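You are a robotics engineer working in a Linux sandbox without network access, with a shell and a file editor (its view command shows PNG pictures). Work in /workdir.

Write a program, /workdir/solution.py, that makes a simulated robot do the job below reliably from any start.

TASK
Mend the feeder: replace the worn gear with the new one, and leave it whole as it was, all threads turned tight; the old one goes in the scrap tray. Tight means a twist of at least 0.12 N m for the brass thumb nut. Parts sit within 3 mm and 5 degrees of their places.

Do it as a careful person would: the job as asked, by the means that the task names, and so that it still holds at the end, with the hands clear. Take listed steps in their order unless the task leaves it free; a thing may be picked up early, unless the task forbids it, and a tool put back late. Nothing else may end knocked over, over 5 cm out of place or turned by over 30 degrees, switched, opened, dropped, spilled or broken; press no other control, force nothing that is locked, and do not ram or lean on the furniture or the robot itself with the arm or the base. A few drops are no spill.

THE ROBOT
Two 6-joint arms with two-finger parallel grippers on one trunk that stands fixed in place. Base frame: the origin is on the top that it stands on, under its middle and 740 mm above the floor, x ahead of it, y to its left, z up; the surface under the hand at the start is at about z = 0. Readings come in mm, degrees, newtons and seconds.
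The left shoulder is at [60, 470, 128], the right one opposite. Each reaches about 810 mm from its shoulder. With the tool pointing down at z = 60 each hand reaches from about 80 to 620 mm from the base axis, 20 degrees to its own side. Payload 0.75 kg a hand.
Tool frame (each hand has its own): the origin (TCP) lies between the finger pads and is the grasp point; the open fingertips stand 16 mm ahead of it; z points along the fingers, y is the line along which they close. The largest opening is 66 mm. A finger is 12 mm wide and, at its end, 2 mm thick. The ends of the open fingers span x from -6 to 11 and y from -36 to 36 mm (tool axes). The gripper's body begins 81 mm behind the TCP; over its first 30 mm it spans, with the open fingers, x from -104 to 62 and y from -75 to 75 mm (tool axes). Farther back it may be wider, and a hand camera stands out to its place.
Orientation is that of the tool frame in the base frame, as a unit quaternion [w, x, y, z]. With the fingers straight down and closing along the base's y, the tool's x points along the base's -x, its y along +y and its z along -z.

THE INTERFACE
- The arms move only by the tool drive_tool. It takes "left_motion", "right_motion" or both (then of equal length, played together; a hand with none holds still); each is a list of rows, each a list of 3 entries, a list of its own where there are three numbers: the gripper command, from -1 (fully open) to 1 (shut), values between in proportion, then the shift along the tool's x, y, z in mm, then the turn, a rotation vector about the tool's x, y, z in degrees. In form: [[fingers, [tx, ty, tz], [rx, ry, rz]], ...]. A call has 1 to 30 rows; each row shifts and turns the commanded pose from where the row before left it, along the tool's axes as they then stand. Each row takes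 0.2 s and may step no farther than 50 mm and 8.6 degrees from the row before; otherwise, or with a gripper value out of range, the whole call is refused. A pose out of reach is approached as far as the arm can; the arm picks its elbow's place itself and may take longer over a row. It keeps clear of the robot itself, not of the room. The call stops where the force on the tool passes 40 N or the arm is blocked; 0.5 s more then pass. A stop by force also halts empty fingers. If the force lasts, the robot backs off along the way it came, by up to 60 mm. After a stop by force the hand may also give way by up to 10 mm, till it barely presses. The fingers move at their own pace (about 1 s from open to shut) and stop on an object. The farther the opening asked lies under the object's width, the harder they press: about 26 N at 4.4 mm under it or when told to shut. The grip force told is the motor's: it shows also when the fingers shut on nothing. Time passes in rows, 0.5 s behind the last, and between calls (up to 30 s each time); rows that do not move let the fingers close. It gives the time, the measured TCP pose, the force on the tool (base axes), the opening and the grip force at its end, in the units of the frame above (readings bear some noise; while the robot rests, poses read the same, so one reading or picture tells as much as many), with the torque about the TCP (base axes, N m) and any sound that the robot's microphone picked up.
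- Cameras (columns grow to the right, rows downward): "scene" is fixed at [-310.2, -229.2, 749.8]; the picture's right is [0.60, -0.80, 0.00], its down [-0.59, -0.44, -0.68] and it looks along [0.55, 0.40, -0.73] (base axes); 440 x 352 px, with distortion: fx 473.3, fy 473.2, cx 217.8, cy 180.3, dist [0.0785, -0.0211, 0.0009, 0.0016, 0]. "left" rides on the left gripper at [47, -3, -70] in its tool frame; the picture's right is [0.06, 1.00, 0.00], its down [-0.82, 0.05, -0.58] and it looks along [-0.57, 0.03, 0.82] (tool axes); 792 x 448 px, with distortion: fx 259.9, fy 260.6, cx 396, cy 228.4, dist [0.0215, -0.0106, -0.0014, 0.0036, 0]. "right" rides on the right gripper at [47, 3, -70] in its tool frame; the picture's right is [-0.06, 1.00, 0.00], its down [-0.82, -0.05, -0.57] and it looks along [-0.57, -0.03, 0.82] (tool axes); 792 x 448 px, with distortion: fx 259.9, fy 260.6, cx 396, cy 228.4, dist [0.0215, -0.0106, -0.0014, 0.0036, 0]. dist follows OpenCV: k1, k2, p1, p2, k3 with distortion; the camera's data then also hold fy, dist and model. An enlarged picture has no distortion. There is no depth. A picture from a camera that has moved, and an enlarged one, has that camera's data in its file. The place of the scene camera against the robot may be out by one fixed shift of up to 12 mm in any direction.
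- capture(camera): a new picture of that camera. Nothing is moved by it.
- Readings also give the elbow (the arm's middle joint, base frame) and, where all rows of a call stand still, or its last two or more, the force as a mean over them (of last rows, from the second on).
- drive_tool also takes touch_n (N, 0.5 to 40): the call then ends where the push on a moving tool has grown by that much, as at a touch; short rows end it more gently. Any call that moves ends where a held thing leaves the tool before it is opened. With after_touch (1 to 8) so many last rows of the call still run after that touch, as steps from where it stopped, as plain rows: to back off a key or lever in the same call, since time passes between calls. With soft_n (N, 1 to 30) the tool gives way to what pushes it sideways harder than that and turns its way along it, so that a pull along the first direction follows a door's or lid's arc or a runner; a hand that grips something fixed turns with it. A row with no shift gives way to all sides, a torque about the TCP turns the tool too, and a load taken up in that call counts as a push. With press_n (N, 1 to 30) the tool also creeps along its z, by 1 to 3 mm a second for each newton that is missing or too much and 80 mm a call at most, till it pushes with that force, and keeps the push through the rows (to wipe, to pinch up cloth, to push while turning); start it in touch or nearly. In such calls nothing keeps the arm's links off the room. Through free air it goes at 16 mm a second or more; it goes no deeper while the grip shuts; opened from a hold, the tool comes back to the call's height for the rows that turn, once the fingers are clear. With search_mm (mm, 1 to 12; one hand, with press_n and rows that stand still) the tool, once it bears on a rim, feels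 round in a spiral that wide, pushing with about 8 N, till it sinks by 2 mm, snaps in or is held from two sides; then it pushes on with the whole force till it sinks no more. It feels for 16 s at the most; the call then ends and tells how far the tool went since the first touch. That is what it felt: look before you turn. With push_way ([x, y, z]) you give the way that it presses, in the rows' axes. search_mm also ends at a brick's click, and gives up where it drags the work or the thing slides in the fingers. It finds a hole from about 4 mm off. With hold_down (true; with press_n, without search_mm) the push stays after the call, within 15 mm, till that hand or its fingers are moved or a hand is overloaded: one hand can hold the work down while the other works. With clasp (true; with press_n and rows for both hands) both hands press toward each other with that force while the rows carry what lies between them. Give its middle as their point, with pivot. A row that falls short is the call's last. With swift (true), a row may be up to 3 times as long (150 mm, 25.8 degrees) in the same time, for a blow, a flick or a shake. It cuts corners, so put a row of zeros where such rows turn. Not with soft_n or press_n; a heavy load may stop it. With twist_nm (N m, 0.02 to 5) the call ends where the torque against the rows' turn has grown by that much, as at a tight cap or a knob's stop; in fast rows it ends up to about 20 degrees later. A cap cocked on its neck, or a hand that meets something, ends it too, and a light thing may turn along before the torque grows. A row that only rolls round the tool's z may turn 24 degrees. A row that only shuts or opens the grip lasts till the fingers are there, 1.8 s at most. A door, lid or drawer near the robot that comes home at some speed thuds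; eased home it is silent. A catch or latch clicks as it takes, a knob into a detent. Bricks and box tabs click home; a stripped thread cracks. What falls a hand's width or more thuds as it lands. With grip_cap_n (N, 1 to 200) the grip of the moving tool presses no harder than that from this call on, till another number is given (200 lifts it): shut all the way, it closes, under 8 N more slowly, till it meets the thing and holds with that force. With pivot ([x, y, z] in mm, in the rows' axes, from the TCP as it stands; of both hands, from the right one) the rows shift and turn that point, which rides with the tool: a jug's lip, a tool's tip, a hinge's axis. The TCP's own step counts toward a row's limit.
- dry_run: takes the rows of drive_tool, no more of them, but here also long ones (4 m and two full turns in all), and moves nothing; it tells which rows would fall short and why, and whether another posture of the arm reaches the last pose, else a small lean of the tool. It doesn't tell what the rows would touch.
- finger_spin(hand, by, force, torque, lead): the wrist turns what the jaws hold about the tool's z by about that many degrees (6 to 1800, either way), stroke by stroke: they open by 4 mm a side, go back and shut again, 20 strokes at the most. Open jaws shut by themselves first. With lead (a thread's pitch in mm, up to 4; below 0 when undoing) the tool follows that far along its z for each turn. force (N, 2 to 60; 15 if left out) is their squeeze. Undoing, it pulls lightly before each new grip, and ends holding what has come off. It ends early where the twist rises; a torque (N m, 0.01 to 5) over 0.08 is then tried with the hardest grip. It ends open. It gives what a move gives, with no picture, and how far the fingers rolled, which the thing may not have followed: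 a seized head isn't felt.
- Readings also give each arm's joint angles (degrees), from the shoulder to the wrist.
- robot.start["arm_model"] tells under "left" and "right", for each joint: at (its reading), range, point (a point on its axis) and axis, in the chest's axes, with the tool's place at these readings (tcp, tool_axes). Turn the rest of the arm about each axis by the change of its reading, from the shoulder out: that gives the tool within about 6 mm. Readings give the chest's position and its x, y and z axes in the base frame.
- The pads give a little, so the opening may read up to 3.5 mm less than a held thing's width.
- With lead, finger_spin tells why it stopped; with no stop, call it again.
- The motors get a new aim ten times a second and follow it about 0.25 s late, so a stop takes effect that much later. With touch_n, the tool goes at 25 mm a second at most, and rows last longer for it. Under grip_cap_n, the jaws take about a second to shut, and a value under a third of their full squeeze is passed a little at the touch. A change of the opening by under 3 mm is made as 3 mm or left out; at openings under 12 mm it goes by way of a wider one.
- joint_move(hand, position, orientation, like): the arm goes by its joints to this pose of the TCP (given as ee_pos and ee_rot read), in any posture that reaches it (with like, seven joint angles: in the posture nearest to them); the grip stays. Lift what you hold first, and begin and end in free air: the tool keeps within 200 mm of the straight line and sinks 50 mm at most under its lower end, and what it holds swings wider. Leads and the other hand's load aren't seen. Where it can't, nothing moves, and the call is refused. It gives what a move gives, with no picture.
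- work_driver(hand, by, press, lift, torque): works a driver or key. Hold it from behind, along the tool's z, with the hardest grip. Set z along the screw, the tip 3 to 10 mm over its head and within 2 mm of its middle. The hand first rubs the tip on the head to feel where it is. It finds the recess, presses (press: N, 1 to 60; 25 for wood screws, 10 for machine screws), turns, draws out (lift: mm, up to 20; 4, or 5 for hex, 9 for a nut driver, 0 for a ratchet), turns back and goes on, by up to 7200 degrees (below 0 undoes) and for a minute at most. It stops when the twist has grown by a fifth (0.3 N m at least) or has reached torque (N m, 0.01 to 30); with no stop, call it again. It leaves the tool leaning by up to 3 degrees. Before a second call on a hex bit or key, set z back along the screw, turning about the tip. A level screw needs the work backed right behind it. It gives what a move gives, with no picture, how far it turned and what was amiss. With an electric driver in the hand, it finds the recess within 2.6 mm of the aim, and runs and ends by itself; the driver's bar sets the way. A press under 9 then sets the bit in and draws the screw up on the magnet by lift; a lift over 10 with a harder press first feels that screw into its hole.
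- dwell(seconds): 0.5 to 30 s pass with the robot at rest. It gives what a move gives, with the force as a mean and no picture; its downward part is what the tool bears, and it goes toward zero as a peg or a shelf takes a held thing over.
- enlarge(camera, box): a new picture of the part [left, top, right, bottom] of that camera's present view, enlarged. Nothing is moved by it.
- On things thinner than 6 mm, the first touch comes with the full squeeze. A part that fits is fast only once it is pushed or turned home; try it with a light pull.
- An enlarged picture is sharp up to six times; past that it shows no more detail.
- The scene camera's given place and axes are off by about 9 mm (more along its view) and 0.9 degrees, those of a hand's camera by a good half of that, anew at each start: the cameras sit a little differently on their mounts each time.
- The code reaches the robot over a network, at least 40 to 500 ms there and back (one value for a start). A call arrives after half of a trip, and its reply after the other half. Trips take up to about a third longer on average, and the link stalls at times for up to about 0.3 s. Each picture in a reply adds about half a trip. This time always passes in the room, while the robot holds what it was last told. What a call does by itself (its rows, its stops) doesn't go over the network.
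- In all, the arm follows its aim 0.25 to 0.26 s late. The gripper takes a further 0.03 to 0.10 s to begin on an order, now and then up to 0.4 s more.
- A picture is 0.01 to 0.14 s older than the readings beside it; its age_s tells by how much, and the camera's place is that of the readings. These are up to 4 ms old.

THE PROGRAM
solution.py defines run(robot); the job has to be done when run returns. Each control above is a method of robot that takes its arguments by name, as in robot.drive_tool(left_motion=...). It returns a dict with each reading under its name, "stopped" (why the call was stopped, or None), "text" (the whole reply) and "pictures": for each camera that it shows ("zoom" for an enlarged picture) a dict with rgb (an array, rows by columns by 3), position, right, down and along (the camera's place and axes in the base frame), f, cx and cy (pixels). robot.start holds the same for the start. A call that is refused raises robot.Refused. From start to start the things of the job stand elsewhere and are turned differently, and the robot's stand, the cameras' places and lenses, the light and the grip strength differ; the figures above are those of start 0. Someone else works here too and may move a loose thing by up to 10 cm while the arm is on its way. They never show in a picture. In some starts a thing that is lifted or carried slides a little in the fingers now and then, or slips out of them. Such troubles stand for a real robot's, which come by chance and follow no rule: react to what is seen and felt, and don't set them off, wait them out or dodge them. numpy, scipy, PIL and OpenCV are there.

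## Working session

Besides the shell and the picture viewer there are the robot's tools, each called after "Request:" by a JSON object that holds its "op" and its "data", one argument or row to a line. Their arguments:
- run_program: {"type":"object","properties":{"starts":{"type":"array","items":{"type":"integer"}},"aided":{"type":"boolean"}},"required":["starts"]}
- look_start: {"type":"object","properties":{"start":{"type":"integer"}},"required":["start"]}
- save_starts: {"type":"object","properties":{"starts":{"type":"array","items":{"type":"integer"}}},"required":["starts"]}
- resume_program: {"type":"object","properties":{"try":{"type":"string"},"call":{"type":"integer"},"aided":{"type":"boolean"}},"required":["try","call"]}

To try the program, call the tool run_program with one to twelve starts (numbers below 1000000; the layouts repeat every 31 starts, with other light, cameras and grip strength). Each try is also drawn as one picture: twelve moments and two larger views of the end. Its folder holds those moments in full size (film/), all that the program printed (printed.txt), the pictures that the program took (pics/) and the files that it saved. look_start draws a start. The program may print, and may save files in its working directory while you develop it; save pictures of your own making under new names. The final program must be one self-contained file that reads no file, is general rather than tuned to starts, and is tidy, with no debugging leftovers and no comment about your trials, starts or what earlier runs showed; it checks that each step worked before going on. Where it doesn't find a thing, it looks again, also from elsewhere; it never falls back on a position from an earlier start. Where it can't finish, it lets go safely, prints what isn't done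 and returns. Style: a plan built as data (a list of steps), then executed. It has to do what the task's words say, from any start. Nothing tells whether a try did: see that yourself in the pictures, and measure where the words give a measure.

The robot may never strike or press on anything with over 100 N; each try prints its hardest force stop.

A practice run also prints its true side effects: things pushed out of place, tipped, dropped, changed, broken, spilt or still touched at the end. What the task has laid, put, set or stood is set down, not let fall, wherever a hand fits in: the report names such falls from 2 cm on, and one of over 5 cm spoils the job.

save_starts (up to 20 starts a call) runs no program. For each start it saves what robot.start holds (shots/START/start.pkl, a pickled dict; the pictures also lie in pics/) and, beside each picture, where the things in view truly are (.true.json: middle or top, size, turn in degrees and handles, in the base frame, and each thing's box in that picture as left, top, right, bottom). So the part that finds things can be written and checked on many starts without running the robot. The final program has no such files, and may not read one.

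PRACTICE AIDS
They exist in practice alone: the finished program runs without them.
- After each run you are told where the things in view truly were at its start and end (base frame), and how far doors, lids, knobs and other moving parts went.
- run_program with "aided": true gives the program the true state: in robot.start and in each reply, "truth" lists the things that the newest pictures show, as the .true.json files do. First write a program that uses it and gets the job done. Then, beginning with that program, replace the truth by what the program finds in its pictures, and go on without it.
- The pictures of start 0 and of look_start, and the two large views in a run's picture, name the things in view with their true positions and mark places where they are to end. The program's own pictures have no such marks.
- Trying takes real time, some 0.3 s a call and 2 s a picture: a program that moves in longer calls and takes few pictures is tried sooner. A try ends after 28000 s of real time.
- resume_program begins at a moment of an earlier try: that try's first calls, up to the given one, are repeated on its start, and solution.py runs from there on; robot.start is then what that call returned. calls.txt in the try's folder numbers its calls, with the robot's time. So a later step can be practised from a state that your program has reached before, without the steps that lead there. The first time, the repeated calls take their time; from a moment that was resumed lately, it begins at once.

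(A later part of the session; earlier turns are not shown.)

```bash
cd /workdir && cat src/g_job.py
```

```text
# ---------------------------------------------------------------- the steps of the job

THREAD = 5.5                        # turns, and mm, from a nut's seat to the end of its thread
NUT_OPENING = 29.5
TIGHT = 0.12 + 0.08                 # N m as read: the twist asked for and the wrist's own friction
FIRM = 0.26                         # N m as read: where the tightening stops
ASKEW = 15.0                        # degrees by which the feeder may stay turned
ASIDES = [(0, 0)] * 3 + [(0.8, 0), (-0.8, 0), (0, 0), (0, 0.7), (0, -0.7), (1.5, 0), (-1.5, 0)]


class Job(Bench):

    def calibrate(self):
        """Learn where each camera sits on its hand and how much the joints stick."""
        for arm in self.arms:
            self.unfold(arm)
        for arm in self.arms:
            for yaw in (0, -60, 60, 120):
                self.travel(arm, shift(150, 170 * arm.sign, OVERVIEW) @ turn(z=yaw * arm.sign) @ DOWN)
                if calibrate_camera(arm):
                    break
            else:
                raise Trouble(f"the {arm.side} camera does not show the fingers")
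            arm.measure_friction()

    def survey(self):
        """Find the feeder, the tray, the new gear and the bare parts of the table."""
        if not self.found:
            self.find(self.feeder)
        for arm in self.arms:
            if self.watch(arm, self.feeder.centre[:3, 3], 130):
                self.look_at_feeder(arm, 50)
        self.redraw_chart()
        self.find(self.tray, fresh=False)
        self.find(self.things["new gear"], fresh=False)

    # ---- taking up and setting down

    def close_in(self, arm, goal, **tolerances):
        if norm(arm.settle(goal, **tolerances)[:3]) > 8:
            raise Trouble(f"something is in the {arm.side} hand's way")

    def approach(self, arm, target, goal):
        """Come to 20 mm short of goal(), measuring the target's place on the way."""
        self.travel(arm, arm.short_of(goal(), 60))
        self.look_at(arm, target, 25)
        arm.move(arm.short_of(goal(), 24), speed=8)
        self.close_in(arm, arm.short_of(goal(), 20), across=1.5, along=4, tries=3)
        self.look_at(arm, target, 0 if target is self.feeder else 6)

    def best_grip(self, arm, thing):
        """The least awkward way for an arm to take a thing, as (cost, grip, opening, release)."""
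        pose, seated = thing.pose, thing.on is self.feeder
        rest, options = thing.rest_in(pose), []
        for grip in thing.grips(pose) if rest.angle == 0 else ():
            later = self.cost(arm, self.feeder.pose @ thing.seat @ grip) if thing.period else 0
            options.append((min(later, 300), grip, thing.pinch + (12 if seated else 16), None))
        for grip, release in () if seated else thing.makeshifts(rest):
            askew = min(lean(release @ inv(grip)), 150) + 0.3 * lean(pose @ grip @ DOWN)
            options.append((100 + askew, grip, rest.width + 11, release))
        best = np.inf, None, None, None
        for cost, grip, opening, release in sorted(options, key=lambda option: option[0]):
            tool = pose @ grip
            if cost < best[0]:
                cost += self.cost(arm, tool) + 50 * sum(
                    abs(tool[:3, 1] @ failed[:3, 1]) > 0.77 and lean(inv(tool) @ failed) < 10
                    for failed in thing.failed_grips if apart(tool, failed) < 20)
            if cost < best[0] and not seated:
                cost += 25 * max(0, 7 - self.finger_room(thing, tool, opening))
            if cost < best[0]:
                best = cost, grip, opening, release
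        return best

    def best_arm(self, thing, handicaps):
        costs = {arm: self.best_grip(arm, thing)[0] + min(handicaps[arm], 1000) for arm in self.arms}
        arm = min(costs, key=lambda arm: costs[arm] + 0.2 * norm(thing.pose[:2, 3] - arm.shoulder[:2]))
        if not np.isfinite(costs[arm]):
            raise Trouble(f"no arm reaches the {thing.name}")
        return arm

    def seize(self, arm, thing):
        """Shut the fingers on a thing where it is. Gives the pose aimed at, the grip and the release."""
        seated = thing.on is self.feeder
        _, grip, opening, release = self.best_grip(arm, thing)
        goal = lambda: (thing.pose if seated else thing.trued(thing.pose)) @ grip
        DEBUG("  grip cost", _, "slant", lean(goal() @ DOWN), "rest", thing.rest_in(thing.pose).angle, "to", release is not None and lean(release @ inv(grip)), "room", self.finger_room(thing, goal(), opening))
        thing.failed_grips.append(goal())
        arm.grip(opening)
        self.approach(arm, thing.on or thing, goal)
        self.close_in(arm, goal() @ shift(z=-17), across=1.2, along=4, tries=4)
        arm.move(goal(), speed=4)
        miss = arm.settle(goal(), across=1.0, along=1.5)
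        DEBUG("  take", thing.name, miss, arm.push)
        if norm(miss[:2]) > (2.5 if release is None else 4.5) or abs(miss[2]) > 4:
            raise Trouble(f"the fingers do not get round the {thing.name}")
        arm.grip(0)
        DEBUG("  opening", arm.opening)
        if arm.opening < EMPTY or release is None and abs(arm.opening - thing.pinch) > 2.5:
            raise Lost(thing, "is not between the fingers")
        return goal(), grip, release

    def take(self, arm, thing):
        """Grip a thing and lift it clear."""
        height = thing.peg + 8 if thing.on is self.feeder else 6
        self.note_held(arm, thing, *self.seize(arm, thing))
        arm.rise(height, speed=3)
        self.lift_off(arm)

    def note_held(self, arm, thing, goal, grip, release=None):
        """Reckon how a thing sits in fingers that were meant to shut at the goal."""
        if not thing.period and release is None:
            grip = thing.grip @ shift(*(grip[:3, :3].T @ (grip - thing.grip)[:3, 3]))
        x, _, z = (inv(arm.pose) @ goal)[:3, 3]
        thing.on, thing.local, arm.held = arm, shift(x, 0, z) @ inv(grip), thing
        thing.release, thing.farther, thing.failed_grips, thing.board = release, 0.0, [], np.zeros((0, 3))

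    def lift_off(self, arm):
        arm.move(arm.short_of(arm.pose, 20 if arm.held.release is None else 50), speed=8)
        if arm.held.release is None and not self.look_in_hand(arm):
            raise Trouble(f"the {arm.held.name} does not sit well in the fingers")

    def let_go(self, arm, on, opening):
        """Open the fingers, draw them off and see where the thing stays."""
        thing = arm.held
        arm.ease()
        thing.put(on, thing.pose)
        arm.grip(opening)
        arm.move(arm.pose @ shift(z=-22), speed=5)
        if on:
            self.look_at_feeder(arm)
        if thing.release is None:
            self.look_at(arm, thing, 5)
        elif not self.confirm(thing, thing.pose):
            raise Lost(thing)

    def set_down(self, arm, place):
        """Stand the held thing on what is at this place."""
        thing = arm.held
        if thing.release is None:
            self.look_in_hand(arm)
        goal = place @ thing.stance @ inv(thing.local)
        arm.move(shift(z=14) @ goal, speed=10)
        arm.settle(shift(z=8) @ goal, across=3, along=4, tries=2)
        if not arm.lower(arm.pose[2, 3] - goal[2, 3] + 15):
            raise Trouble(f"nothing bears the {thing.name}")
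        DEBUG("  down", thing.name, thing.spot, lean(thing.pose))
        self.let_go(arm, None, arm.opening + 16)

    def park(self, arm, arms):
        """Stand the held thing on a bare part of the table, after a fresh look at it."""
        thing = arm.held
        for _ in range(4):
            place = self.free_place(thing, arms)
            if place is None:
                break
            tool = place @ thing.stance @ inv(thing.local)
            self.travel(arm, arm.above(plumb(tool), 70))
            shot = Shot.of(arm, apply(place @ thing.stance, thing.shape.corners), 30)
            self.chart.note(shot, self.scenery(shot))
            DEBUG("  room", self.room_for(thing, place[None])[0], KEEP(shot, None, None))
            if self.room_for(thing, place[None])[0] > 0:
                return self.set_down(arm, place)
        self.overlook()
        self.redraw_chart()
        raise Trouble(f"there is no free place for the {thing.name}")

    def hold(self, thing, target):
        """Get a thing upright into a hand that reaches the target with it, by way of the table if need be."""
        fitness = {arm: self.reach(arm, thing, target) for arm in self.arms}
        able = [arm for arm in self.arms if np.isfinite(fitness[arm])]
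        if not able:
            raise Trouble(f"no arm reaches the place for the {thing.name}")
        for _ in range(6):
            if thing.on is self.feeder and thing.shape is NUT:
                self.unscrew(thing)
            elif thing.on not in self.arms:
                self.take(self.best_arm(thing, fitness), thing)
            if thing.on in able and thing.release is None:
                return thing.on
            self.park(thing.on, [thing.on] if thing.on in able else self.arms)
        raise Trouble(f"the {thing.name} cannot be got into the right hand")

    def reach(self, arm, thing, pose):
        return min(self.cost(arm, pose @ grip) for grip in thing.grips(pose))

    def set_aside(self, thing):
        if thing.on is not None or apart(thing.centre, self.feeder.pose) < 75:
            arm = self.hold(thing, self.feeder.pose @ thing.seat)
            self.park(arm, [arm])

    def scrap(self, thing):
        floor = lambda: level(self.tray.pose, 4)
        if not self.in_tray(thing):
            arm = self.hold(thing, floor())
            spin = min(range(0, 360, 30), key=lambda spin: self.cost(arm, floor() @ turn(z=spin) @ inv(thing.local)))
            self.travel(arm, arm.above(floor() @ turn(z=spin) @ inv(thing.local), 130))
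            self.look_at(arm, self.tray, 25)
            arm.move(shift(z=45) @ floor() @ turn(z=spin) @ inv(thing.local), speed=20)
            self.set_down(arm, floor() @ turn(z=spin))
            self.look_at(arm, self.tray, 5)
        if not self.in_tray(thing):
            raise Trouble(f"the {thing.name} is not in the tray")

    # ---- putting parts on their pegs

    def offset(self, thing, spin=0):
        """How far a part is from its seat."""
        return twist(inv(self.feeder.pose @ thing.seat @ turn(z=spin)) @ thing.pose)

    def over_seat(self, thing, spin, height):
        """The pose of the hand that holds a part so high over its seat."""
        return self.feeder.pose @ thing.seat @ turn(z=spin) @ shift(z=height) @ inv(thing.local)

    def touch_peg(self, arm, spin, aside):
        """Aim the held part's bore at its peg and lower it lightly. Gives its height over the seat."""
        thing = arm.held
        self.look_in_hand(arm)
        bore = thing.local[:3, 3]
        goal = lambda: self.over_seat(thing, spin, thing.peg + 3) @ shift(*aside)
        arm.move(shift(z=1.5) @ goal(), speed=4)
        for _ in range(3):
            arm.settle(goal(), bore, across=0.45, along=1.5, tilt=0.8, tries=6)
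            self.look_at_feeder(arm)
            miss = arm.gap(goal() @ shift(*bore), arm.pose @ shift(*bore))
            DEBUG("  aim", aside, miss)
            if norm(miss[:2]) < 0.6 and miss[2] > -2.5:
                break
        if not arm.lower(self.offset(thing)[2] - thing.peg + 4, force=4, step=1.5):
            arm.lower(max(12, thing.peg + 2), force=6)
        self.look_at_feeder(arm)
        self.look_in_hand(arm)
        DEBUG("  landed", self.offset(thing, spin), arm.push, TRUTH(arm))
        return self.offset(thing)[2]

    def rests_on_peg(self, arm):
        """The peg's height tells the held part's distance from the camera better than its size does."""
        thing = arm.held
        seen = inv(arm.eye) @ thing.pose
        slope = (arm.eye @ recede(seen, thing, 1) - thing.pose)[2, 3]
        farther = np.clip(thing.farther + (thing.peg - self.offset(thing)[2]) / slope, -4, 4)
        thing.put(arm, arm.eye @ recede(seen, thing, farther - thing.farther))
        thing.farther = farther
        DEBUG("  felt", farther, self.offset(thing))

    def fit(self, thing):
        """Slide a part down its peg and leave it on its seat."""
        if thing.on is not self.feeder or not self.sits_home(thing):
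            arm = self.hold(thing, self.feeder.pose @ thing.seat)
            spin = min(range(0, 360, thing.period or 180), key=lambda spin:
                       self.cost(arm, self.over_seat(thing, spin, 0)) + 0.2 * spin * bool(thing.period))
            self.approach(arm, self.feeder, lambda: self.over_seat(thing, spin, thing.peg))
            for aside in ASIDES:
                height = self.touch_peg(arm, spin, aside)
                if height < 3 and norm(self.offset(thing)[:2]) < 3:
                    break
                if height > thing.peg - 3.5:
                    self.rests_on_peg(arm)
                arm.ease()
                arm.rise(thing.peg + 4 - height, speed=3)
            else:
                raise Trouble(f"the {thing.name} does not go onto its peg")
            self.let_go(arm, self.feeder, thing.pinch + 12)
            if not self.sits_home(thing):
                raise Trouble(f"the {thing.name} does not sit in its place")
        thing.local = thing.seat

    def sits_home(self, thing):
        off = inv(thing.seat) @ thing.local
        DEBUG("  seated", twist(off))
        askew = abs(wrap(heading(off), thing.period)) if thing.period else 0
        return norm(off[:3, 3]) < (2.2 if thing.period else 3) and lean(off) < 4 and askew < 4

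    # ---- the nuts

    def sector(self, arm, nut):
        """The widest turn of the hand round a stud, as the headings at its anticlockwise and clockwise ends."""
        stud = (self.feeder.pose @ nut.seat)[:3, 3]
        natural = np.degrees(np.arctan2(*(stud - arm.shoulder)[1::-1]))
        best = run = []
        for yaw in natural + np.arange(-150, 151, 10):
            tool = shift(*stud) @ turn(z=yaw) @ nut.grip
            x, y, _ = apply(tool, HAND).T
            run = run + [yaw] if np.hypot(x, y).min() > min(40, norm(stud[:2]) - 82) else []
            best = max(best, run, key=len)
        return best[-1], best[0]

    def set_height(self, nut, height):
        nut.on, nut.local = self.feeder, nut.seat @ shift(z=np.clip(height, 0, THREAD))

    def gauge(self, arm, nut):
        """See where the feeder stands and how high a nut is on its stud."""
        reckoned = nut.local
        self.look_at(arm, nut, 5, self.look_at_feeder(arm))
        off, nut.local = self.offset(nut), reckoned
        DEBUG("  nut at", off, "reckoned", self.offset(nut)[2], TRUTH(arm))
        if norm(off[:2]) > 3:
            raise Lost(nut, "is not on its stud")
        if abs(off[2] - self.offset(nut)[2]) > 1.2:
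            self.set_height(nut, off[2])
        return off[2]

    def wrench_pose(self, nut, yaw):
        """The hand on a nut, with the fingertips high enough to pass the cover's knob."""
        return shift(*nut.pose[:3, 3]) @ shift(z=max(0, 2.5 - self.offset(nut)[2])) @ turn(z=yaw) @ nut.grip

    def reach_nut(self, arm, nut, yaw):
        """Bring the open fingers round a nut on its stud."""
        arm.grip(NUT_OPENING)
        self.approach(arm, self.feeder, lambda: self.wrench_pose(nut, yaw))
        self.close_in(arm, shift(z=15) @ self.wrench_pose(nut, yaw), across=1.2, along=4, tries=4)
        arm.move(self.wrench_pose(nut, yaw), speed=4)

    def grip_nut(self, arm, nut, yaw):
        self.gauge(arm, nut)
        if apart(arm.pose, self.wrench_pose(nut, yaw)) > 6:
            raise Trouble(f"the fingers have left the {nut.name}")
        arm.settle(self.wrench_pose(nut, yaw), across=0.7, along=1.5, tilt=0.9, tries=7)
        arm.grip(0)
        DEBUG("  grip", arm.gap(self.wrench_pose(nut, yaw), arm.pose), arm.opening)
        if abs(arm.opening - nut.pinch) > 2.5:
            raise Trouble(f"the fingers missed the {nut.name}")

    def turn_back(self, arm, wrist):
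        """Let go of a nut and roll the wrist back to this reading for the next stroke."""
        arm.grip(NUT_OPENING)
        for _ in range(4):
            if (inv(self.feeder.pose) @ arm.pose)[2, 3] - FINGERTIP < 94:
                arm.rise(2)
        arm.roll(arm.sign * (arm.joints[5] - wrist))

    def caught(self, arm):
        """Pull lightly at the held nut to learn whether the thread holds it."""
        nut, height, pushes = arm.held, arm.pose[2, 3], [0.0]
        for _ in range(16):
            arm.nod(-1.5)
            pushes.append(arm.push)
            DEBUG("    pull", arm.pose[2, 3] - height, arm.push)
            if arm.pose[2, 3] > height + 3.5 or np.mean(pushes[-2:]) < -9:
                break
        self.look_at_feeder(arm)
        self.look_in_hand(arm)
        DEBUG("  pulled", self.offset(nut), arm.push, TRUTH(arm))
        arm.ease()
        return self.offset(nut)[2] < nut.peg + 0.7

    def unscrew(self, nut):
        """Turn a nut off its stud and lift it clear."""
        if nut.on is not self.feeder:
            return
        arm = self.nearest_arm(nut.pose)
        last, first = self.sector(arm, nut)
        self.reach_nut(arm, nut, first)
        for _ in range(int((THREAD + 3) * 360 / (last - first))):
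            self.grip_nut(arm, nut, first)
            wrist = arm.joints[5]
            arm.roll(first - last)
            height = self.offset(nut)[2] + (last - first) / 360
            self.set_height(nut, height)
            if height > THREAD + 0.15:
                self.note_held(arm, nut, self.wrench_pose(nut, last), nut.grip)
                if not self.caught(arm):
                    arm.rise(8, speed=4)
                    return self.lift_off(arm)
                self.set_height(nut, THREAD)
            self.turn_back(arm, wrist)
        raise Trouble(f"the {nut.name} does not come off")

    def start_nut(self, nut):
        """Set a nut on its stud and turn it until the thread holds it."""
        arm = self.hold(nut, self.feeder.pose @ nut.seat)
        first, last = self.sector(arm, nut)
        spin = first - heading(self.feeder.pose)
        self.approach(arm, self.feeder, lambda: self.over_seat(nut, spin, nut.peg))
        for aside in ASIDES:
            self.touch_peg(arm, spin, aside)
            if norm(self.offset(nut)[:2]) > 1.3:
                self.rests_on_peg(arm)
                arm.ease()
                arm.rise(4, speed=3)
                continue
            wrist = arm.joints[5]
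            arm.roll(first - last, 12)
            if self.caught(arm):
                self.set_height(nut, THREAD - (first - last) / 360)
                return self.turn_back(arm, wrist)
            arm.rise(3, speed=3)
            arm.roll(last - first)
        raise Trouble(f"the {nut.name} does not catch its thread")

    def wrench(self, arm):
        """Turn on in small steps. Gives the greatest twist, as the mean of two readings in a row."""
        greatest = 0.0
        for _ in range(14):
            before = -arm.torque
            arm.roll(2)
            DEBUG("    tight", arm.joints[5], arm.torque)
            greatest = max(greatest, (before - arm.torque) / 2)
            if greatest > FIRM:
                break
        return greatest

    def screw_down(self, nut):
        """Run a nut down its stud and turn it tight."""
        if nut.on is not self.feeder:
            self.start_nut(nut)
        arm = min(self.arms, key=lambda arm: apart(arm.pose, nut.pose))
        if apart(arm.pose, nut.pose) > 5 or arm.pose[2, 3] > nut.pose[2, 3] + 30:
            arm = self.nearest_arm(nut.pose)
            self.reach_nut(arm, nut, self.sector(arm, nut)[0])
        first, last = self.sector(arm, nut)
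        sweep = first - last - 30
        for _ in range(int((THREAD + 3) * 360 / sweep)):
            self.grip_nut(arm, nut, first)
            height, wrist = self.offset(nut)[2], arm.joints[5]
            stopped = arm.roll(sweep, 24 if height > sweep / 360 + 0.6 else 8, twist_nm=0.08)
            tight = stopped and self.wrench(arm) > TIGHT
            self.set_height(nut, height - abs(arm.joints[5] - wrist) / 360)
            DEBUG("  stroke", abs(arm.joints[5] - wrist), arm.torque, arm.push, self.offset(nut)[2])
            if tight:
                arm.grip(NUT_OPENING)
                arm.rise(16, speed=5)
                if self.gauge(arm, nut) > 1.5:
                    raise Trouble(f"the {nut.name} sticks before it is down")
                return self.set_height(nut, 0)
            self.turn_back(arm, wrist)
        if self.gauge(arm, nut) > 1.5:
            self.unscrew(nut)
        raise Trouble(f"the {nut.name} does not get tight")

    def straighten(self, handle):
        """Turn the feeder back by a fast part if it has gone round with the nuts."""
        feeder = self.feeder
        angle = heading(inv(feeder.found_at) @ feeder.pose)
        if abs(angle) > ASKEW:
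            arm = self.best_arm(handle, dict.fromkeys(self.arms, 0))
            self.seize(arm, handle)
            arm.roll(angle, 4)
            feeder.local = feeder.pose @ turn(z=-angle)
            arm.grip(handle.pinch + 12)
            arm.rise(25, speed=5)
            self.look_at_feeder(arm, 20)
            if abs(heading(inv(feeder.found_at) @ feeder.pose)) > ASKEW:
                raise Trouble("the feeder stands askew")

    # ---- carrying out the plan

    def withdraw(self):
        for arm in self.arms:
            self.go_home(arm)

    def back_off(self, arm):
        """Get a hand out of whatever it is in. It keeps what it holds, but for a nut on its stud."""
        thing = arm.held
        if thing and thing.shape is NUT and self.found and norm(self.offset(thing)[:2]) < 2 and \
                self.offset(thing)[2] < thing.peg:
            self.set_height(thing, THREAD)
            arm.held = None
        if arm.held is None:
            arm.grip(min(WIDEST, arm.opening + 8) if arm.asked == 0 else arm.asked)
        if arm.pose[2, 3] < TRAVEL - 10:
            arm.move(arm.short_of(arm.pose, 35), speed=4)

    def carry_out(self, action, *names):
        """Do one step, looking for what gets lost and trying again. Gives the last trouble if it fails."""
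        trouble, lost = None, []
        for self.retries in range(6):
            try:
                for arm in self.arms if trouble else ():
                    self.back_off(arm)
                while lost:
                    self.find(lost[-1])
                    lost.pop()
                return action(self, *(self.things[name] for name in names))
            except self.troubles as error:
                print(f"Trouble: {error}.")
                trouble = error
                if isinstance(error, Lost) and error.thing not in lost:
                    lost.append(error.thing)
        return trouble

    def give_up(self):
        """Set down what the hands hold and draw them clear, as far as that can be done."""
        for arm in self.arms:
            for action in (self.back_off, lambda arm: arm.held and self.park(arm, [arm]), self.go_home):
                try:
                    action(arm)
                except self.troubles as error:
                    print(f"Trouble: {error}.")


PLAN = [
    (Job.calibrate,),
    (Job.survey,),
    (Job.unscrew, "first nut"),
    (Job.set_aside, "first nut"),
    (Job.unscrew, "second nut"),
    (Job.set_aside, "second nut"),
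    (Job.set_aside, "cover"),
    (Job.set_aside, "lever"),
    (Job.scrap, "worn gear"),
    (Job.fit, "new gear"),
    (Job.fit, "lever"),
    (Job.fit, "cover"),
    (Job.start_nut, "first nut"),
    (Job.screw_down, "first nut"),
    (Job.start_nut, "second nut"),
    (Job.screw_down, "second nut"),
    (Job.straighten, "cover"),
    (Job.withdraw,),
]


def run(robot):
    job = Job(robot)
    for index, step in enumerate(PLAN):
        if job.carry_out(*step):
            job.give_up()
            print("Not done:", "; ".join(" ".join([action.__name__, *names]) for action, *names in PLAN[index:]))
            return
    print("The feeder is mended.")
```

```bash
cd /workdir && cat src/f_bench.py
```

```text
# ---------------------------------------------------------------- getting about and looking

TRAVEL = 165.0                      # height of the TCP on its ways
OVERVIEW = 300.0
OVERVIEW_PLACES = [(30, 250), (190, 290), (150, 100)]
PERCHES = [(x, y, 58) for x in (-26, 0, 26) for y in (-16, 16)] + [(x, 0, 86) for x in (-28, 0, 28)]
SLOPE = 0.36                        # how far a standing leaflet leans back for each mm of height


class Bench:
    """Both arms, the things on the table, and the ways between them."""

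    def __init__(self, robot):
        self.arms = [Arm(robot, side) for side in ("left", "right")]
        self.things = {thing.name: thing for thing in make_things()}
        self.feeder, self.tray = self.things["feeder"], self.things["scrap tray"]
        for thing in self.things.values():
            if thing.seat is not None and thing.name != "new gear":
                thing.on, thing.local = self.feeder, thing.seat
        self.chart, self.shots, self.assemblies = Chart(), [], {}
        self.retries = 0                # of the present step; each looks from a little elsewhere
        self.troubles = Trouble, robot.Refused, np.linalg.LinAlgError

    def placed(self):
        return [t for t in self.things.values() if t.local is not None and (t.on is not self.feeder or self.found)]

    @property
    def found(self):
        return self.feeder.local is not None

    # ---- ways

    def front(self, y):
        """The x of whatever stands on the table beyond the feeder, as the leaflet may."""
        feeder = self.feeder.pose if self.feeder.found_at is None else self.feeder.found_at
        return self.chart.front(y, feeder[0, 3] + 85)

    def beyond(self, pose):
        return self.found and pose[0, 3] > self.front(pose[1, 3])

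    def clearance(self, tool):
        """How far the hand's body stays from the table, the mast, the arms' bases, the feeder and the leaflet."""
        x, y, z = apply(tool, HAND).T
        posts = [(0, 0, 22, 1000), (0, 0, 52, 70)]
        posts += [(*arm.shoulder[:2], radius, top) for arm in self.arms for radius, top in ((125, 45), (80, 200))]
        gaps = [z + 15, x + SLOPE * z + 60]
        if self.found:
            gaps.append(self.front(y) + SLOPE * z - x)
            if tool[2, 3] < 60:
                gaps.append(np.full(len(x), self.assembly().distance(apply(inv(self.feeder.pose) @ tool, HAND))))
        gaps += [np.maximum(np.hypot(x - px, y - py) - radius, z - top) for px, py, radius, top in posts]
        return float(np.min(gaps))

    def finger_room(self, thing, tool, opening):
        """How far the open fingers stay from all else on their last way to a loose thing."""
        points = np.vstack([apply(tool @ shift(z=-back), finger_points(opening)) for back in (0, 25, 50)])
        shapes = {self.feeder: self.assembly(), self.tray: TRAY_WALLS}
        gaps = [shapes.get(other, other.shape).distance(apply(inv(other.pose), points))
                for other in self.placed() if other.on is None and other is not thing]
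        low = points[points[:, 2] < thing.spot[2] + BOARD_HEIGHT + 2]
        board = cdist(low[:, :2], apply(thing.pose, thing.board)[:, :2]).min(1, initial=np.inf)
        return min(*gaps, board.min(initial=np.inf) - 0.3 * (board < 1.5).sum())

    def in_tray(self, thing):
        return thing.on is None and np.abs((inv(self.tray.pose) @ thing.centre)[:3, 3] / [48, 38, 22]).max() < 1

    def cost(self, arm, tool):
        """How awkward a pose is for an arm; infinite if it cannot come down to it from above."""
        joints = arm.posture(tool)
        if joints is None or arm.posture(shift(z=max(0, 140 - tool[2, 3])) @ tool) is None:
            return np.inf
        cramped = 10 * max(0, joints[2] - 152) + 0.05 * abs(joints[5]) + max(0, abs(joints[5]) - 150)
        return 3 * max(0, 22 - self.clearance(tool)) + cramped

    def travel(self, arm, goal):
        """Up, across round the mast, and down to the goal; the other arm makes way first."""
        for other in self.arms:
            if other is not arm and other.sign * other.pose[1, 3] < 370:
                self.go_home(other)
        self.cross(arm, goal)

    def squeeze(self, arm, tool):
        """By how much a hand on its way, with what it holds, comes too near the mast or the leaflet."""
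        load = [apply(arm.held.local, arm.held.shape.corners)] if arm.held else []
        x, y, z = apply(tool, np.vstack([HAND, *load])).T
        leaflet = (self.front(y) + SLOPE * z - x).min() if self.found else np.inf
        return 2 * max(0, 34 - np.hypot(x, y).min()) + max(0, 15 - leaflet)

    def cross(self, arm, goal):
        ends = [arm.above(T, TRAVEL - T[2, 3]) for T in (arm.pose, goal)]
        first, last = (T if arm.posture(plumb(T)) is None else plumb(T) for T in ends)
        x, y, z = (first[:3, 3] + last[:3, 3]) / 2
        vias = [(max(x, out), arm.sign * max(arm.sign * y, 60), z) for out in (170, 220)]
        vias += [(170, T[1, 3], z) for T in (first, last)]
        least, best = np.inf, None
        for way in [[]] + [[frame(via, T[:3, :3]) for T in (first, last)] for via in vias]:
            route = [ends[0], first, *way, last, ends[1], goal]
            try:
                path = arm.line(route, 35)
            except Trouble:
                continue
            squeeze = sum(self.squeeze(arm, arm.forward(joints + arm.bias)[0]) for joints in path)
            if squeeze + 0.1 * len(path) < least:
                least, best = squeeze + 0.1 * len(path), route
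            if not squeeze:
                break
        if best is None:
            raise Trouble("a place is out of reach")
        DEBUG("    route", least, len(best), goal[:3, 3]) if least > 8 else 0
        arm.move(*best, speed=35)

    def go_home(self, arm):
        self.cross(arm, shift(200, 400 * arm.sign, OVERVIEW) @ DOWN)

    def unfold(self, arm):
        """Rise over the leaflet, leaning the tool outward where the reach is short, and go home."""
        pose = arm.pose
        outward = unit(np.cross(pose[:3, 3] - arm.shoulder, [0, 0, 1]))
        raised = [shift(*pose[:2, 3], max(pose[2, 3], OVERVIEW)) @ turn(*(outward * angle)) @ frame(rot=pose[:3, :3])
                  for angle in range(0, 60, 5)]
        arm.move(next((goal for goal in raised if arm.posture(goal) is not None), pose))
        arm.move(shift(200, 400 * arm.sign, OVERVIEW) @ DOWN)

    def hidden(self, eye, point):
        """How many of eight points round a point beside the feeder are hidden by it."""
        if not self.found or point[2] > 30:
            return 0
        eye, *points = apply(inv(self.feeder.pose), [eye[:3, 3], *(point + np.c_[circle(12, n=8), np.full(8, 8)])])
        return (self.assembly().hit(eye, points - eye)[0] < 1).sum()

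    def watch(self, arm, point, height):
        """Go where the hand's camera sees this point from that much above it."""
        options = []
        height += 8 * self.retries
        for yaw in range(12 * self.retries % 30, 360, 30):
            for back in (0.2, 0.35, 0.5, 0.7):
                tool = shift(*point) @ turn(z=yaw) @ shift(-back * (height + 70) + 47, 0, height) @ DOWN
                options.append((self.cost(arm, tool) + 40 * back + 10 * self.hidden(tool @ arm.camera, point), tool))
        cost, tool = min(options, key=lambda option: option[0])
        if np.isfinite(cost):
            self.travel(arm, tool)
        return np.isfinite(cost)

    def nearest_arm(self, pose):
        return min(self.arms, key=lambda arm: norm(pose[:2, 3] - arm.shoulder[:2]))

    # ---- looking

    def assembly(self):
        """The feeder with the parts that are on it, as one shape."""
        parts = tuple(thing for thing in self.things.values() if thing.on is self.feeder)
        if parts not in self.assemblies:
            self.assemblies[parts] = joined([(FEEDER, np.eye(4))] + [(part.shape, part.seat) for part in parts])
        return self.assemblies[parts]

    def scenery(self, shot, leave_out=()):
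        """The fingers and the known things as (shape, pose) in a shot's frame; the hollow tray is a backdrop."""
        world, tool = inv(shot.eye), inv(shot.arm.camera)
        scenery = [(shot.fingers, tool)]
        for thing in self.placed():
            if thing not in leave_out and thing.on is shot.arm:
                scenery.append((thing.shape, tool @ thing.local))
            elif thing not in leave_out and thing.on not in self.arms:
                scenery.append((thing.shape, world @ thing.pose @ shift(z=-26 * (thing is self.tray))))
        return scenery

    def search_feeder(self, shot, guess, slack):
        """The feeder's pose in a shot, from a guess that may be off by slack (mm) and by several degrees."""
        parts = [thing for thing in self.things.values() if thing.on is self.feeder]
        others, deck = self.scenery(shot, [self.feeder, *parts]), shift(z=60)
        best, middles = (guess, 0.0), [guess]
        for tilts in ([(0, 0)], circle(4, n=4), circle(8, n=8)):
            guesses = [middle @ deck @ turn(x, y, yaw) @ inv(deck)
                       for middle in middles for x, y in tilts for yaw in range(-8, 9, 4)]
            fit = shot.view.locate(self.assembly(), guesses, slack, [10, 10, 10, 5, 5, 8], others, deck, 3)
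            best = max(best, fit, key=lambda fit: fit[1])
            if best[1] > 0.7:
                break
            middles = [guess, frame(best[0][:3, 3], guess[:3, :3])]
        return best[0]

    def look_at_feeder(self, arm, slack=0.0):
        """Measure where the feeder stands; it may be off by slack (mm)."""
        feeder, was = self.feeder, self.feeder.local
        shot = Shot.of(arm, apply(was, FEEDER.corners), slack + 3)
        seen = inv(arm.eye) @ level(was, 0)
        if slack:
            seen = self.search_feeder(shot, seen, slack)
            feeder.local = arm.eye @ seen
        seen, share, covariance = shot.view.fit(FEEDER, seen, [5, 5, 3, 1.5, 1.5, 3], self.scenery(shot, [feeder]),
                                                about=shift(z=60))
        DEBUG("  feeder", slack, share, twist(inv(was) @ arm.eye @ seen), "at", (arm.eye @ seen)[:3, 3], KEEP(shot, feeder, seen))
        feeder.local = was
        if share < (0.55 if slack else 0.72):
            if slack:
                raise Lost(feeder)
            return self.look_at_feeder(arm, 20)
        learn_bias(arm, seen, covariance)
        feeder.local = arm.eye @ seen
        return shot

    def look_at(self, arm, thing, slack, shot=None):
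        """Measure where a thing stands; it may be off by slack (mm)."""
        if thing is self.feeder:
            return self.look_at_feeder(arm, slack)
        shot = shot or Shot.of(arm, apply(thing.pose, thing.shape.corners), slack + 3)
        angles = np.linspace(-0.5, 0.5, 5) * slack if thing.period or 20 < lean(thing.pose) < 160 else [0]
        about = inv(thing.pose) @ shift(*thing.centre[:3, 3])
        guesses = [inv(arm.eye) @ thing.pose @ about @ turn(z=angle) @ inv(about) for angle in angles]
        terms = [5, 5, 5, 1, 1, 5], self.scenery(shot, [thing]), about
        seen, share, _ = sharpen(shot.view, thing.shape, shot.view.locate(thing.shape, guesses, slack, *terms), *terms)
        DEBUG("  " + thing.name, slack, share, twist(inv(thing.pose) @ arm.eye @ seen), "at", (arm.eye @ seen)[:3, 3], KEEP(shot, thing, seen))
        if share < (0.6 if slack > 10 else 0.4):
            raise Lost(thing)
        if not thing.period:
            seen = seen @ turn(z=-heading(inv(thing.pose) @ arm.eye @ seen))
        thing.put(thing.on, arm.eye @ seen)
        return shot

    def look_in_hand(self, arm):
        """Measure how the held thing sits between the fingers."""
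        thing = arm.held
        shot = Shot.of(arm, apply(thing.pose, thing.shape.corners), 6)
        pads = inv(thing.local) @ shift(z=12)
        guess, spread, others = inv(arm.camera) @ thing.local, [2, 0.4, 2, 0.7, 3, 0.7], self.scenery(shot, [thing])
        guess = recede(guess, thing, -thing.farther)
        fit = shot.view.fit(thing.shape, guess, spread, others, (20, 12, 8, 5, 3, 2.5), about=pads)
        if fit[1] < 0.7:
            guesses = [guess @ pads @ turn(y=angle) @ inv(pads) for angle in range(-20, 21, 5)]
            fit = max(fit, shot.view.locate(thing.shape, guesses, 6, spread, others, pads), key=lambda fit: fit[1])
        seen, share, _ = sharpen(shot.view, thing.shape, fit, spread, others, pads)
        if not thing.period:
            seen = seen @ turn(z=-heading(inv(guess) @ seen))
        seen = recede(seen, thing, thing.farther)
        DEBUG("  in hand", thing.name, share, twist(shift(z=-12) @ arm.camera @ seen @ pads), KEEP(shot, thing, seen))
        if share > 0.35:
            thing.local = arm.camera @ seen
        return share > 0.35

    def overlook(self, offset=(0, 0)):
        """Take pictures of the whole work area from above."""
        self.shots = []
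        for arm in self.arms:
            for x, y in np.add(OVERVIEW_PLACES, offset):
                self.travel(arm, shift(x, y * arm.sign, OVERVIEW) @ DOWN)
                if not arm.held and arm.asked < WIDEST:
                    arm.grip(WIDEST)
                self.shots.append(Shot(arm, [198, 0, 594, 224]))
                DEBUG("  overview", KEEP(self.shots[-1], None, None))
            arm.table_tint = commonest_tint([shot for shot in self.shots if shot.arm is arm])

    def match(self, shot, thing, spot, slack, rest, tilt=3, yaw=0.0, keep=1):
        """How well a picture shows the thing lying so near a spot, how much of its outline agrees, and its pose."""
        shape = self.assembly() if thing is self.feeder else thing.shape
        others = self.scenery(shot, [thing] + [part for part in self.things.values() if part.on is thing])
        view, about = shot.view, inv(rest.pose) @ shift(*rest.centre)
        period = 360 if rest.angle % 180 else thing.period
        yaws = yaw + np.arange(0, period or 1, 12 if thing.period else 20)
        for slack, keep in ((slack, keep), (0.15 * thing.radius + 2, 1)):
            guesses = [inv(shot.eye) @ shift(*spot) @ turn(z=yaw) @ rest.pose for yaw in yaws]
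            seen, share, _ = view.locate(shape, guesses, slack, [10, 10, 10, tilt, tilt, 8], others, about, keep)
            spot = shot.ground(view.project(apply(seen, thing.middle)), spot[2] + rest.centre[2]) - rest.centre
            yaws = heading(shot.eye @ seen @ inv(rest.pose)) + np.array([-6, 0, 6] if period else [0])
        shown, whole = (view.outline(shape, seen, hiding)[3].sum() for hiding in (others, ()))
        seen_part = view.inside(view.project(apply(seen, shape.corners))).mean() * min(1, 1.5 * shown / (whole + 1))
        if shape is LEVER:                      # its slim outline may fit along any straight edge
            share *= min(1, shot.colour_share(thing, seen, others) / 0.6)
        return share * seen_part ** 0.5, (2 * share - 1) * shown, shot.eye @ seen

    def likeliest(self, thing, matches):
        """The poses of the best matches; those beyond the bare table, where the leaflet stands, come last."""
        poses = []
        for score, _, pose in sorted(matches, key=lambda match: -match[0]):
            if score > 0.55 and (thing is self.feeder or all(apart(pose, better) > 25 for better in poses)):
                DEBUG("  sighting", thing.name, score, pose[:3, 3], heading(pose), lean(pose))
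                poses.append(pose)
        return sorted(poses[:5], key=self.beyond)

    def sightings(self, thing, rests):
        """Poses in which the overview pictures may show a thing."""
        known = [other for other in self.placed() if other not in (thing, self.tray)]
        matches = []
        for shot in self.shots:
            eye = shot.eye[:3, 3]
            for x, y, z in shot.spots(thing)[:3 if thing.colour else 20]:
                sight = unit([x, y, z] - eye)
                hidden = any(norm(np.cross(other.centre[:3, 3] - eye, sight)) < min(other.radius + 6, 30)
                             for other in known)
                if not (hidden and thing.seat is not None):
                    matches += [self.match(shot, thing, (x, y, 0), 0.7 * thing.radius + 4, rest) for rest in rests]
            shot.view.coarse.clear()
        return self.likeliest(thing, matches)

    def sightings_on_feeder(self, thing):
        """Poses in which a part may lie loose on top of the feeder."""
        thing.local = None
        arm = self.nearest_arm(self.feeder.pose)
        if not self.watch(arm, self.feeder.centre[:3, 3], 170):
            return []
        shot = self.look_at_feeder(arm, 25)
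        return self.likeliest(thing, [self.match(shot, thing, spot, 18, rest, 12)
                                      for spot in apply(self.feeder.pose, PERCHES) for rest in thing.distinct])

    def identify(self, arm, thing, slack):
        """Tell how a loose thing lies; it may be off by slack (mm)."""
        shot = Shot.of(arm, [thing.centre[:3, 3]], thing.radius + slack)
        tilt = 12 if thing.spot[2] > 30 else 8 if thing.shape in (LEVER, COVER) else 3      # it may lean on something
        yaw = heading(thing.pose @ inv(thing.rest_in(thing.pose).pose))
        matches = [self.match(shot, thing, thing.spot, reach, rest, tilt, yaw, 3)
                   for rest in thing.distinct for reach in (slack, slack / 3)]
        score, _, pose = max(matches, key=lambda match: (match[0] > 0.55, match[1]))
        DEBUG("  identify", thing.name, np.array([m[:2] for m in matches]).T.ravel(), pose[:3, 3], lean(pose), KEEP(shot, thing, inv(arm.eye) @ pose))
        if score <= (0.75 if self.beyond(pose) else 0.55):
            raise Lost(thing)
        thing.put(None, thing.trued(pose))
        self.look_at(arm, thing, 3, shot)

    def confirm(self, thing, pose):
        """Go and look from two distances whether the thing lies about there; a drawing of it does not agree."""
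        thing.put(None, pose)
        arm = self.nearest_arm(pose)
        try:
            if not self.watch(arm, thing.centre[:3, 3], 150):
                return False
            self.look_at_feeder(arm, 40) if thing is self.feeder else self.identify(arm, thing, 36)
            if thing.seat is None:
                return True
            before, ceiling = thing.centre, 100 if apart(thing.centre, self.feeder.pose) < 70 else 20
            if not (-10 < thing.spot[2] < ceiling + 6 and self.watch(arm, before[:3, 3], 100)):
                return False
            shot = self.look_at(arm, thing, 10)
        except Lost:
            return False
        agrees = norm((thing.centre - before)[:3, 3]) < 8 and -10 < thing.spot[2] < ceiling
        if thing.mark:
            thing.put(None, arm.eye @ right_way_up(shot.view, thing, inv(arm.eye) @ thing.pose))
        thing.board = shot.board_beside(thing)
        return agrees

    def on_its_peg(self, thing):
        """Go and look whether a part that was last known over its peg is on it."""
        if thing.seat is None or thing.local is None or apart(thing.pose, self.feeder.pose @ thing.seat) > 12:
            return False
        arm, seat = self.nearest_arm(thing.pose), self.feeder.pose @ thing.seat
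        thing.on, thing.local = None, None
        if not self.watch(arm, seat[:3, 3], 90):
            return False
        self.look_at_feeder(arm, 25)
        thing.on, thing.local = self.feeder, thing.seat
        try:
            self.look_at(arm, thing, 12)
        except Lost:
            return False
        return apart(thing.local, thing.seat) < 4

    def find(self, thing, fresh=True):
        """Look for a thing all over the work area, and again from other places."""
        if self.on_its_peg(thing):
            return
        searches = [lambda: self.sightings(thing, thing.rests[:1])]
        if thing.seat is not None:
            searches += [lambda: self.sightings(thing, thing.distinct[1:]), lambda: self.sightings_on_feeder(thing)]
        was = np.eye(4) if thing.local is None else thing.pose
        for offset in ((0, 0), (40, -40), (-30, 40)):
            thing.on, thing.local = None, None
            if fresh or any(offset):
                self.overlook(offset)
            if any(self.confirm(thing, pose) for search in searches for pose in search()):
                if thing.period == 180 and (inv(was) @ thing.pose)[0, 0] < 0:
                    thing.local = thing.pose @ turn(z=180)
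                thing.found_at = thing.pose
                return self.redraw_chart()
        thing.local = None
        raise Trouble(f"the {thing.name} cannot be found")

    def redraw_chart(self):
        for shot in self.shots:
            self.chart.note(shot, self.scenery(shot))
        self.chart.low = self.chart.bare.copy()
        for thing in (thing for thing in self.placed() if thing.on is None):
            off = np.abs(apply(inv(thing.centre), self.chart.points))
            self.chart.low |= (off < np.ptp(thing.shape.corners, axis=0) / 2 + 18).all(-1)

    def room_for(self, thing, poses):
        """For each pose on the table, how far the bare top reaches round the held thing and the open fingers."""
        taken = [apply(other.pose, np.vstack([other.shape.points[::7], other.middle + np.c_[circle(24), np.zeros(32)]]))
                 for other in self.placed() if other.on is None]
        hand = apply(thing.stance @ inv(thing.local), np.vstack([rim(-9, 9, -24, 24, 0), HAND]))
        footprint = np.vstack([apply(thing.stance, thing.shape.points), hand[hand[:, 2] < 35]])
        room, gaps = self.chart.room(np.vstack(taken)), np.inf
        for point in np.unique(np.round(footprint[:, :2] / 3), axis=0) * 3:
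            gaps = np.minimum(gaps, room[self.chart.cells(poses[:, :2, :2] @ point + poses[:, :2, 3])])
        return gaps

    def free_place(self, thing, arms):
        """A bare place on the table for the held thing where all these arms reach it, or None."""
        grid = [point for point in self.chart.points[::3, ::3].reshape(-1, 3)
                if all(190 < norm(point[:2] - arm.shoulder[:2]) < 545 for arm in arms)]
        spins = [turn(z=yaw)[:3, :3] for yaw in range(0, 360, 30)]
        poses = np.array([frame(point, spin) for spin in spins for point in grid])
        gaps = self.room_for(thing, poses)
        poses, gaps = poses[gaps > 5], gaps[gaps > 5]
        distances = np.linalg.norm(poses[:, :3, 3] - self.feeder.pose[:3, 3], axis=1)
        awkward = 2 * (20 - gaps).clip(0) + (115 - distances).clip(0) + 0.04 * distances
        awkward += 0.15 * (np.abs(poses[:, 0, 3] - 165) - 55).clip(0)    # away from the table's edge and the leaflet
        for arm in arms:
            awkward += 0.2 * (260 - np.linalg.norm(poses[:, :2, 3] - arm.shoulder[:2], axis=1)).clip(0)
        least, best = np.inf, None
        for index in np.argsort(awkward):
            tool = poses[index] @ thing.stance @ inv(thing.local)
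            if awkward[index] < least and self.clearance(tool) > 5:
                cost = awkward[index] + self.cost(thing.on, tool)
                least, best = (cost, poses[index]) if cost < least else (least, best)
        DEBUG("  place", thing.name, least, best is not None and (best[:2, 3], heading(best)))
        return best
```

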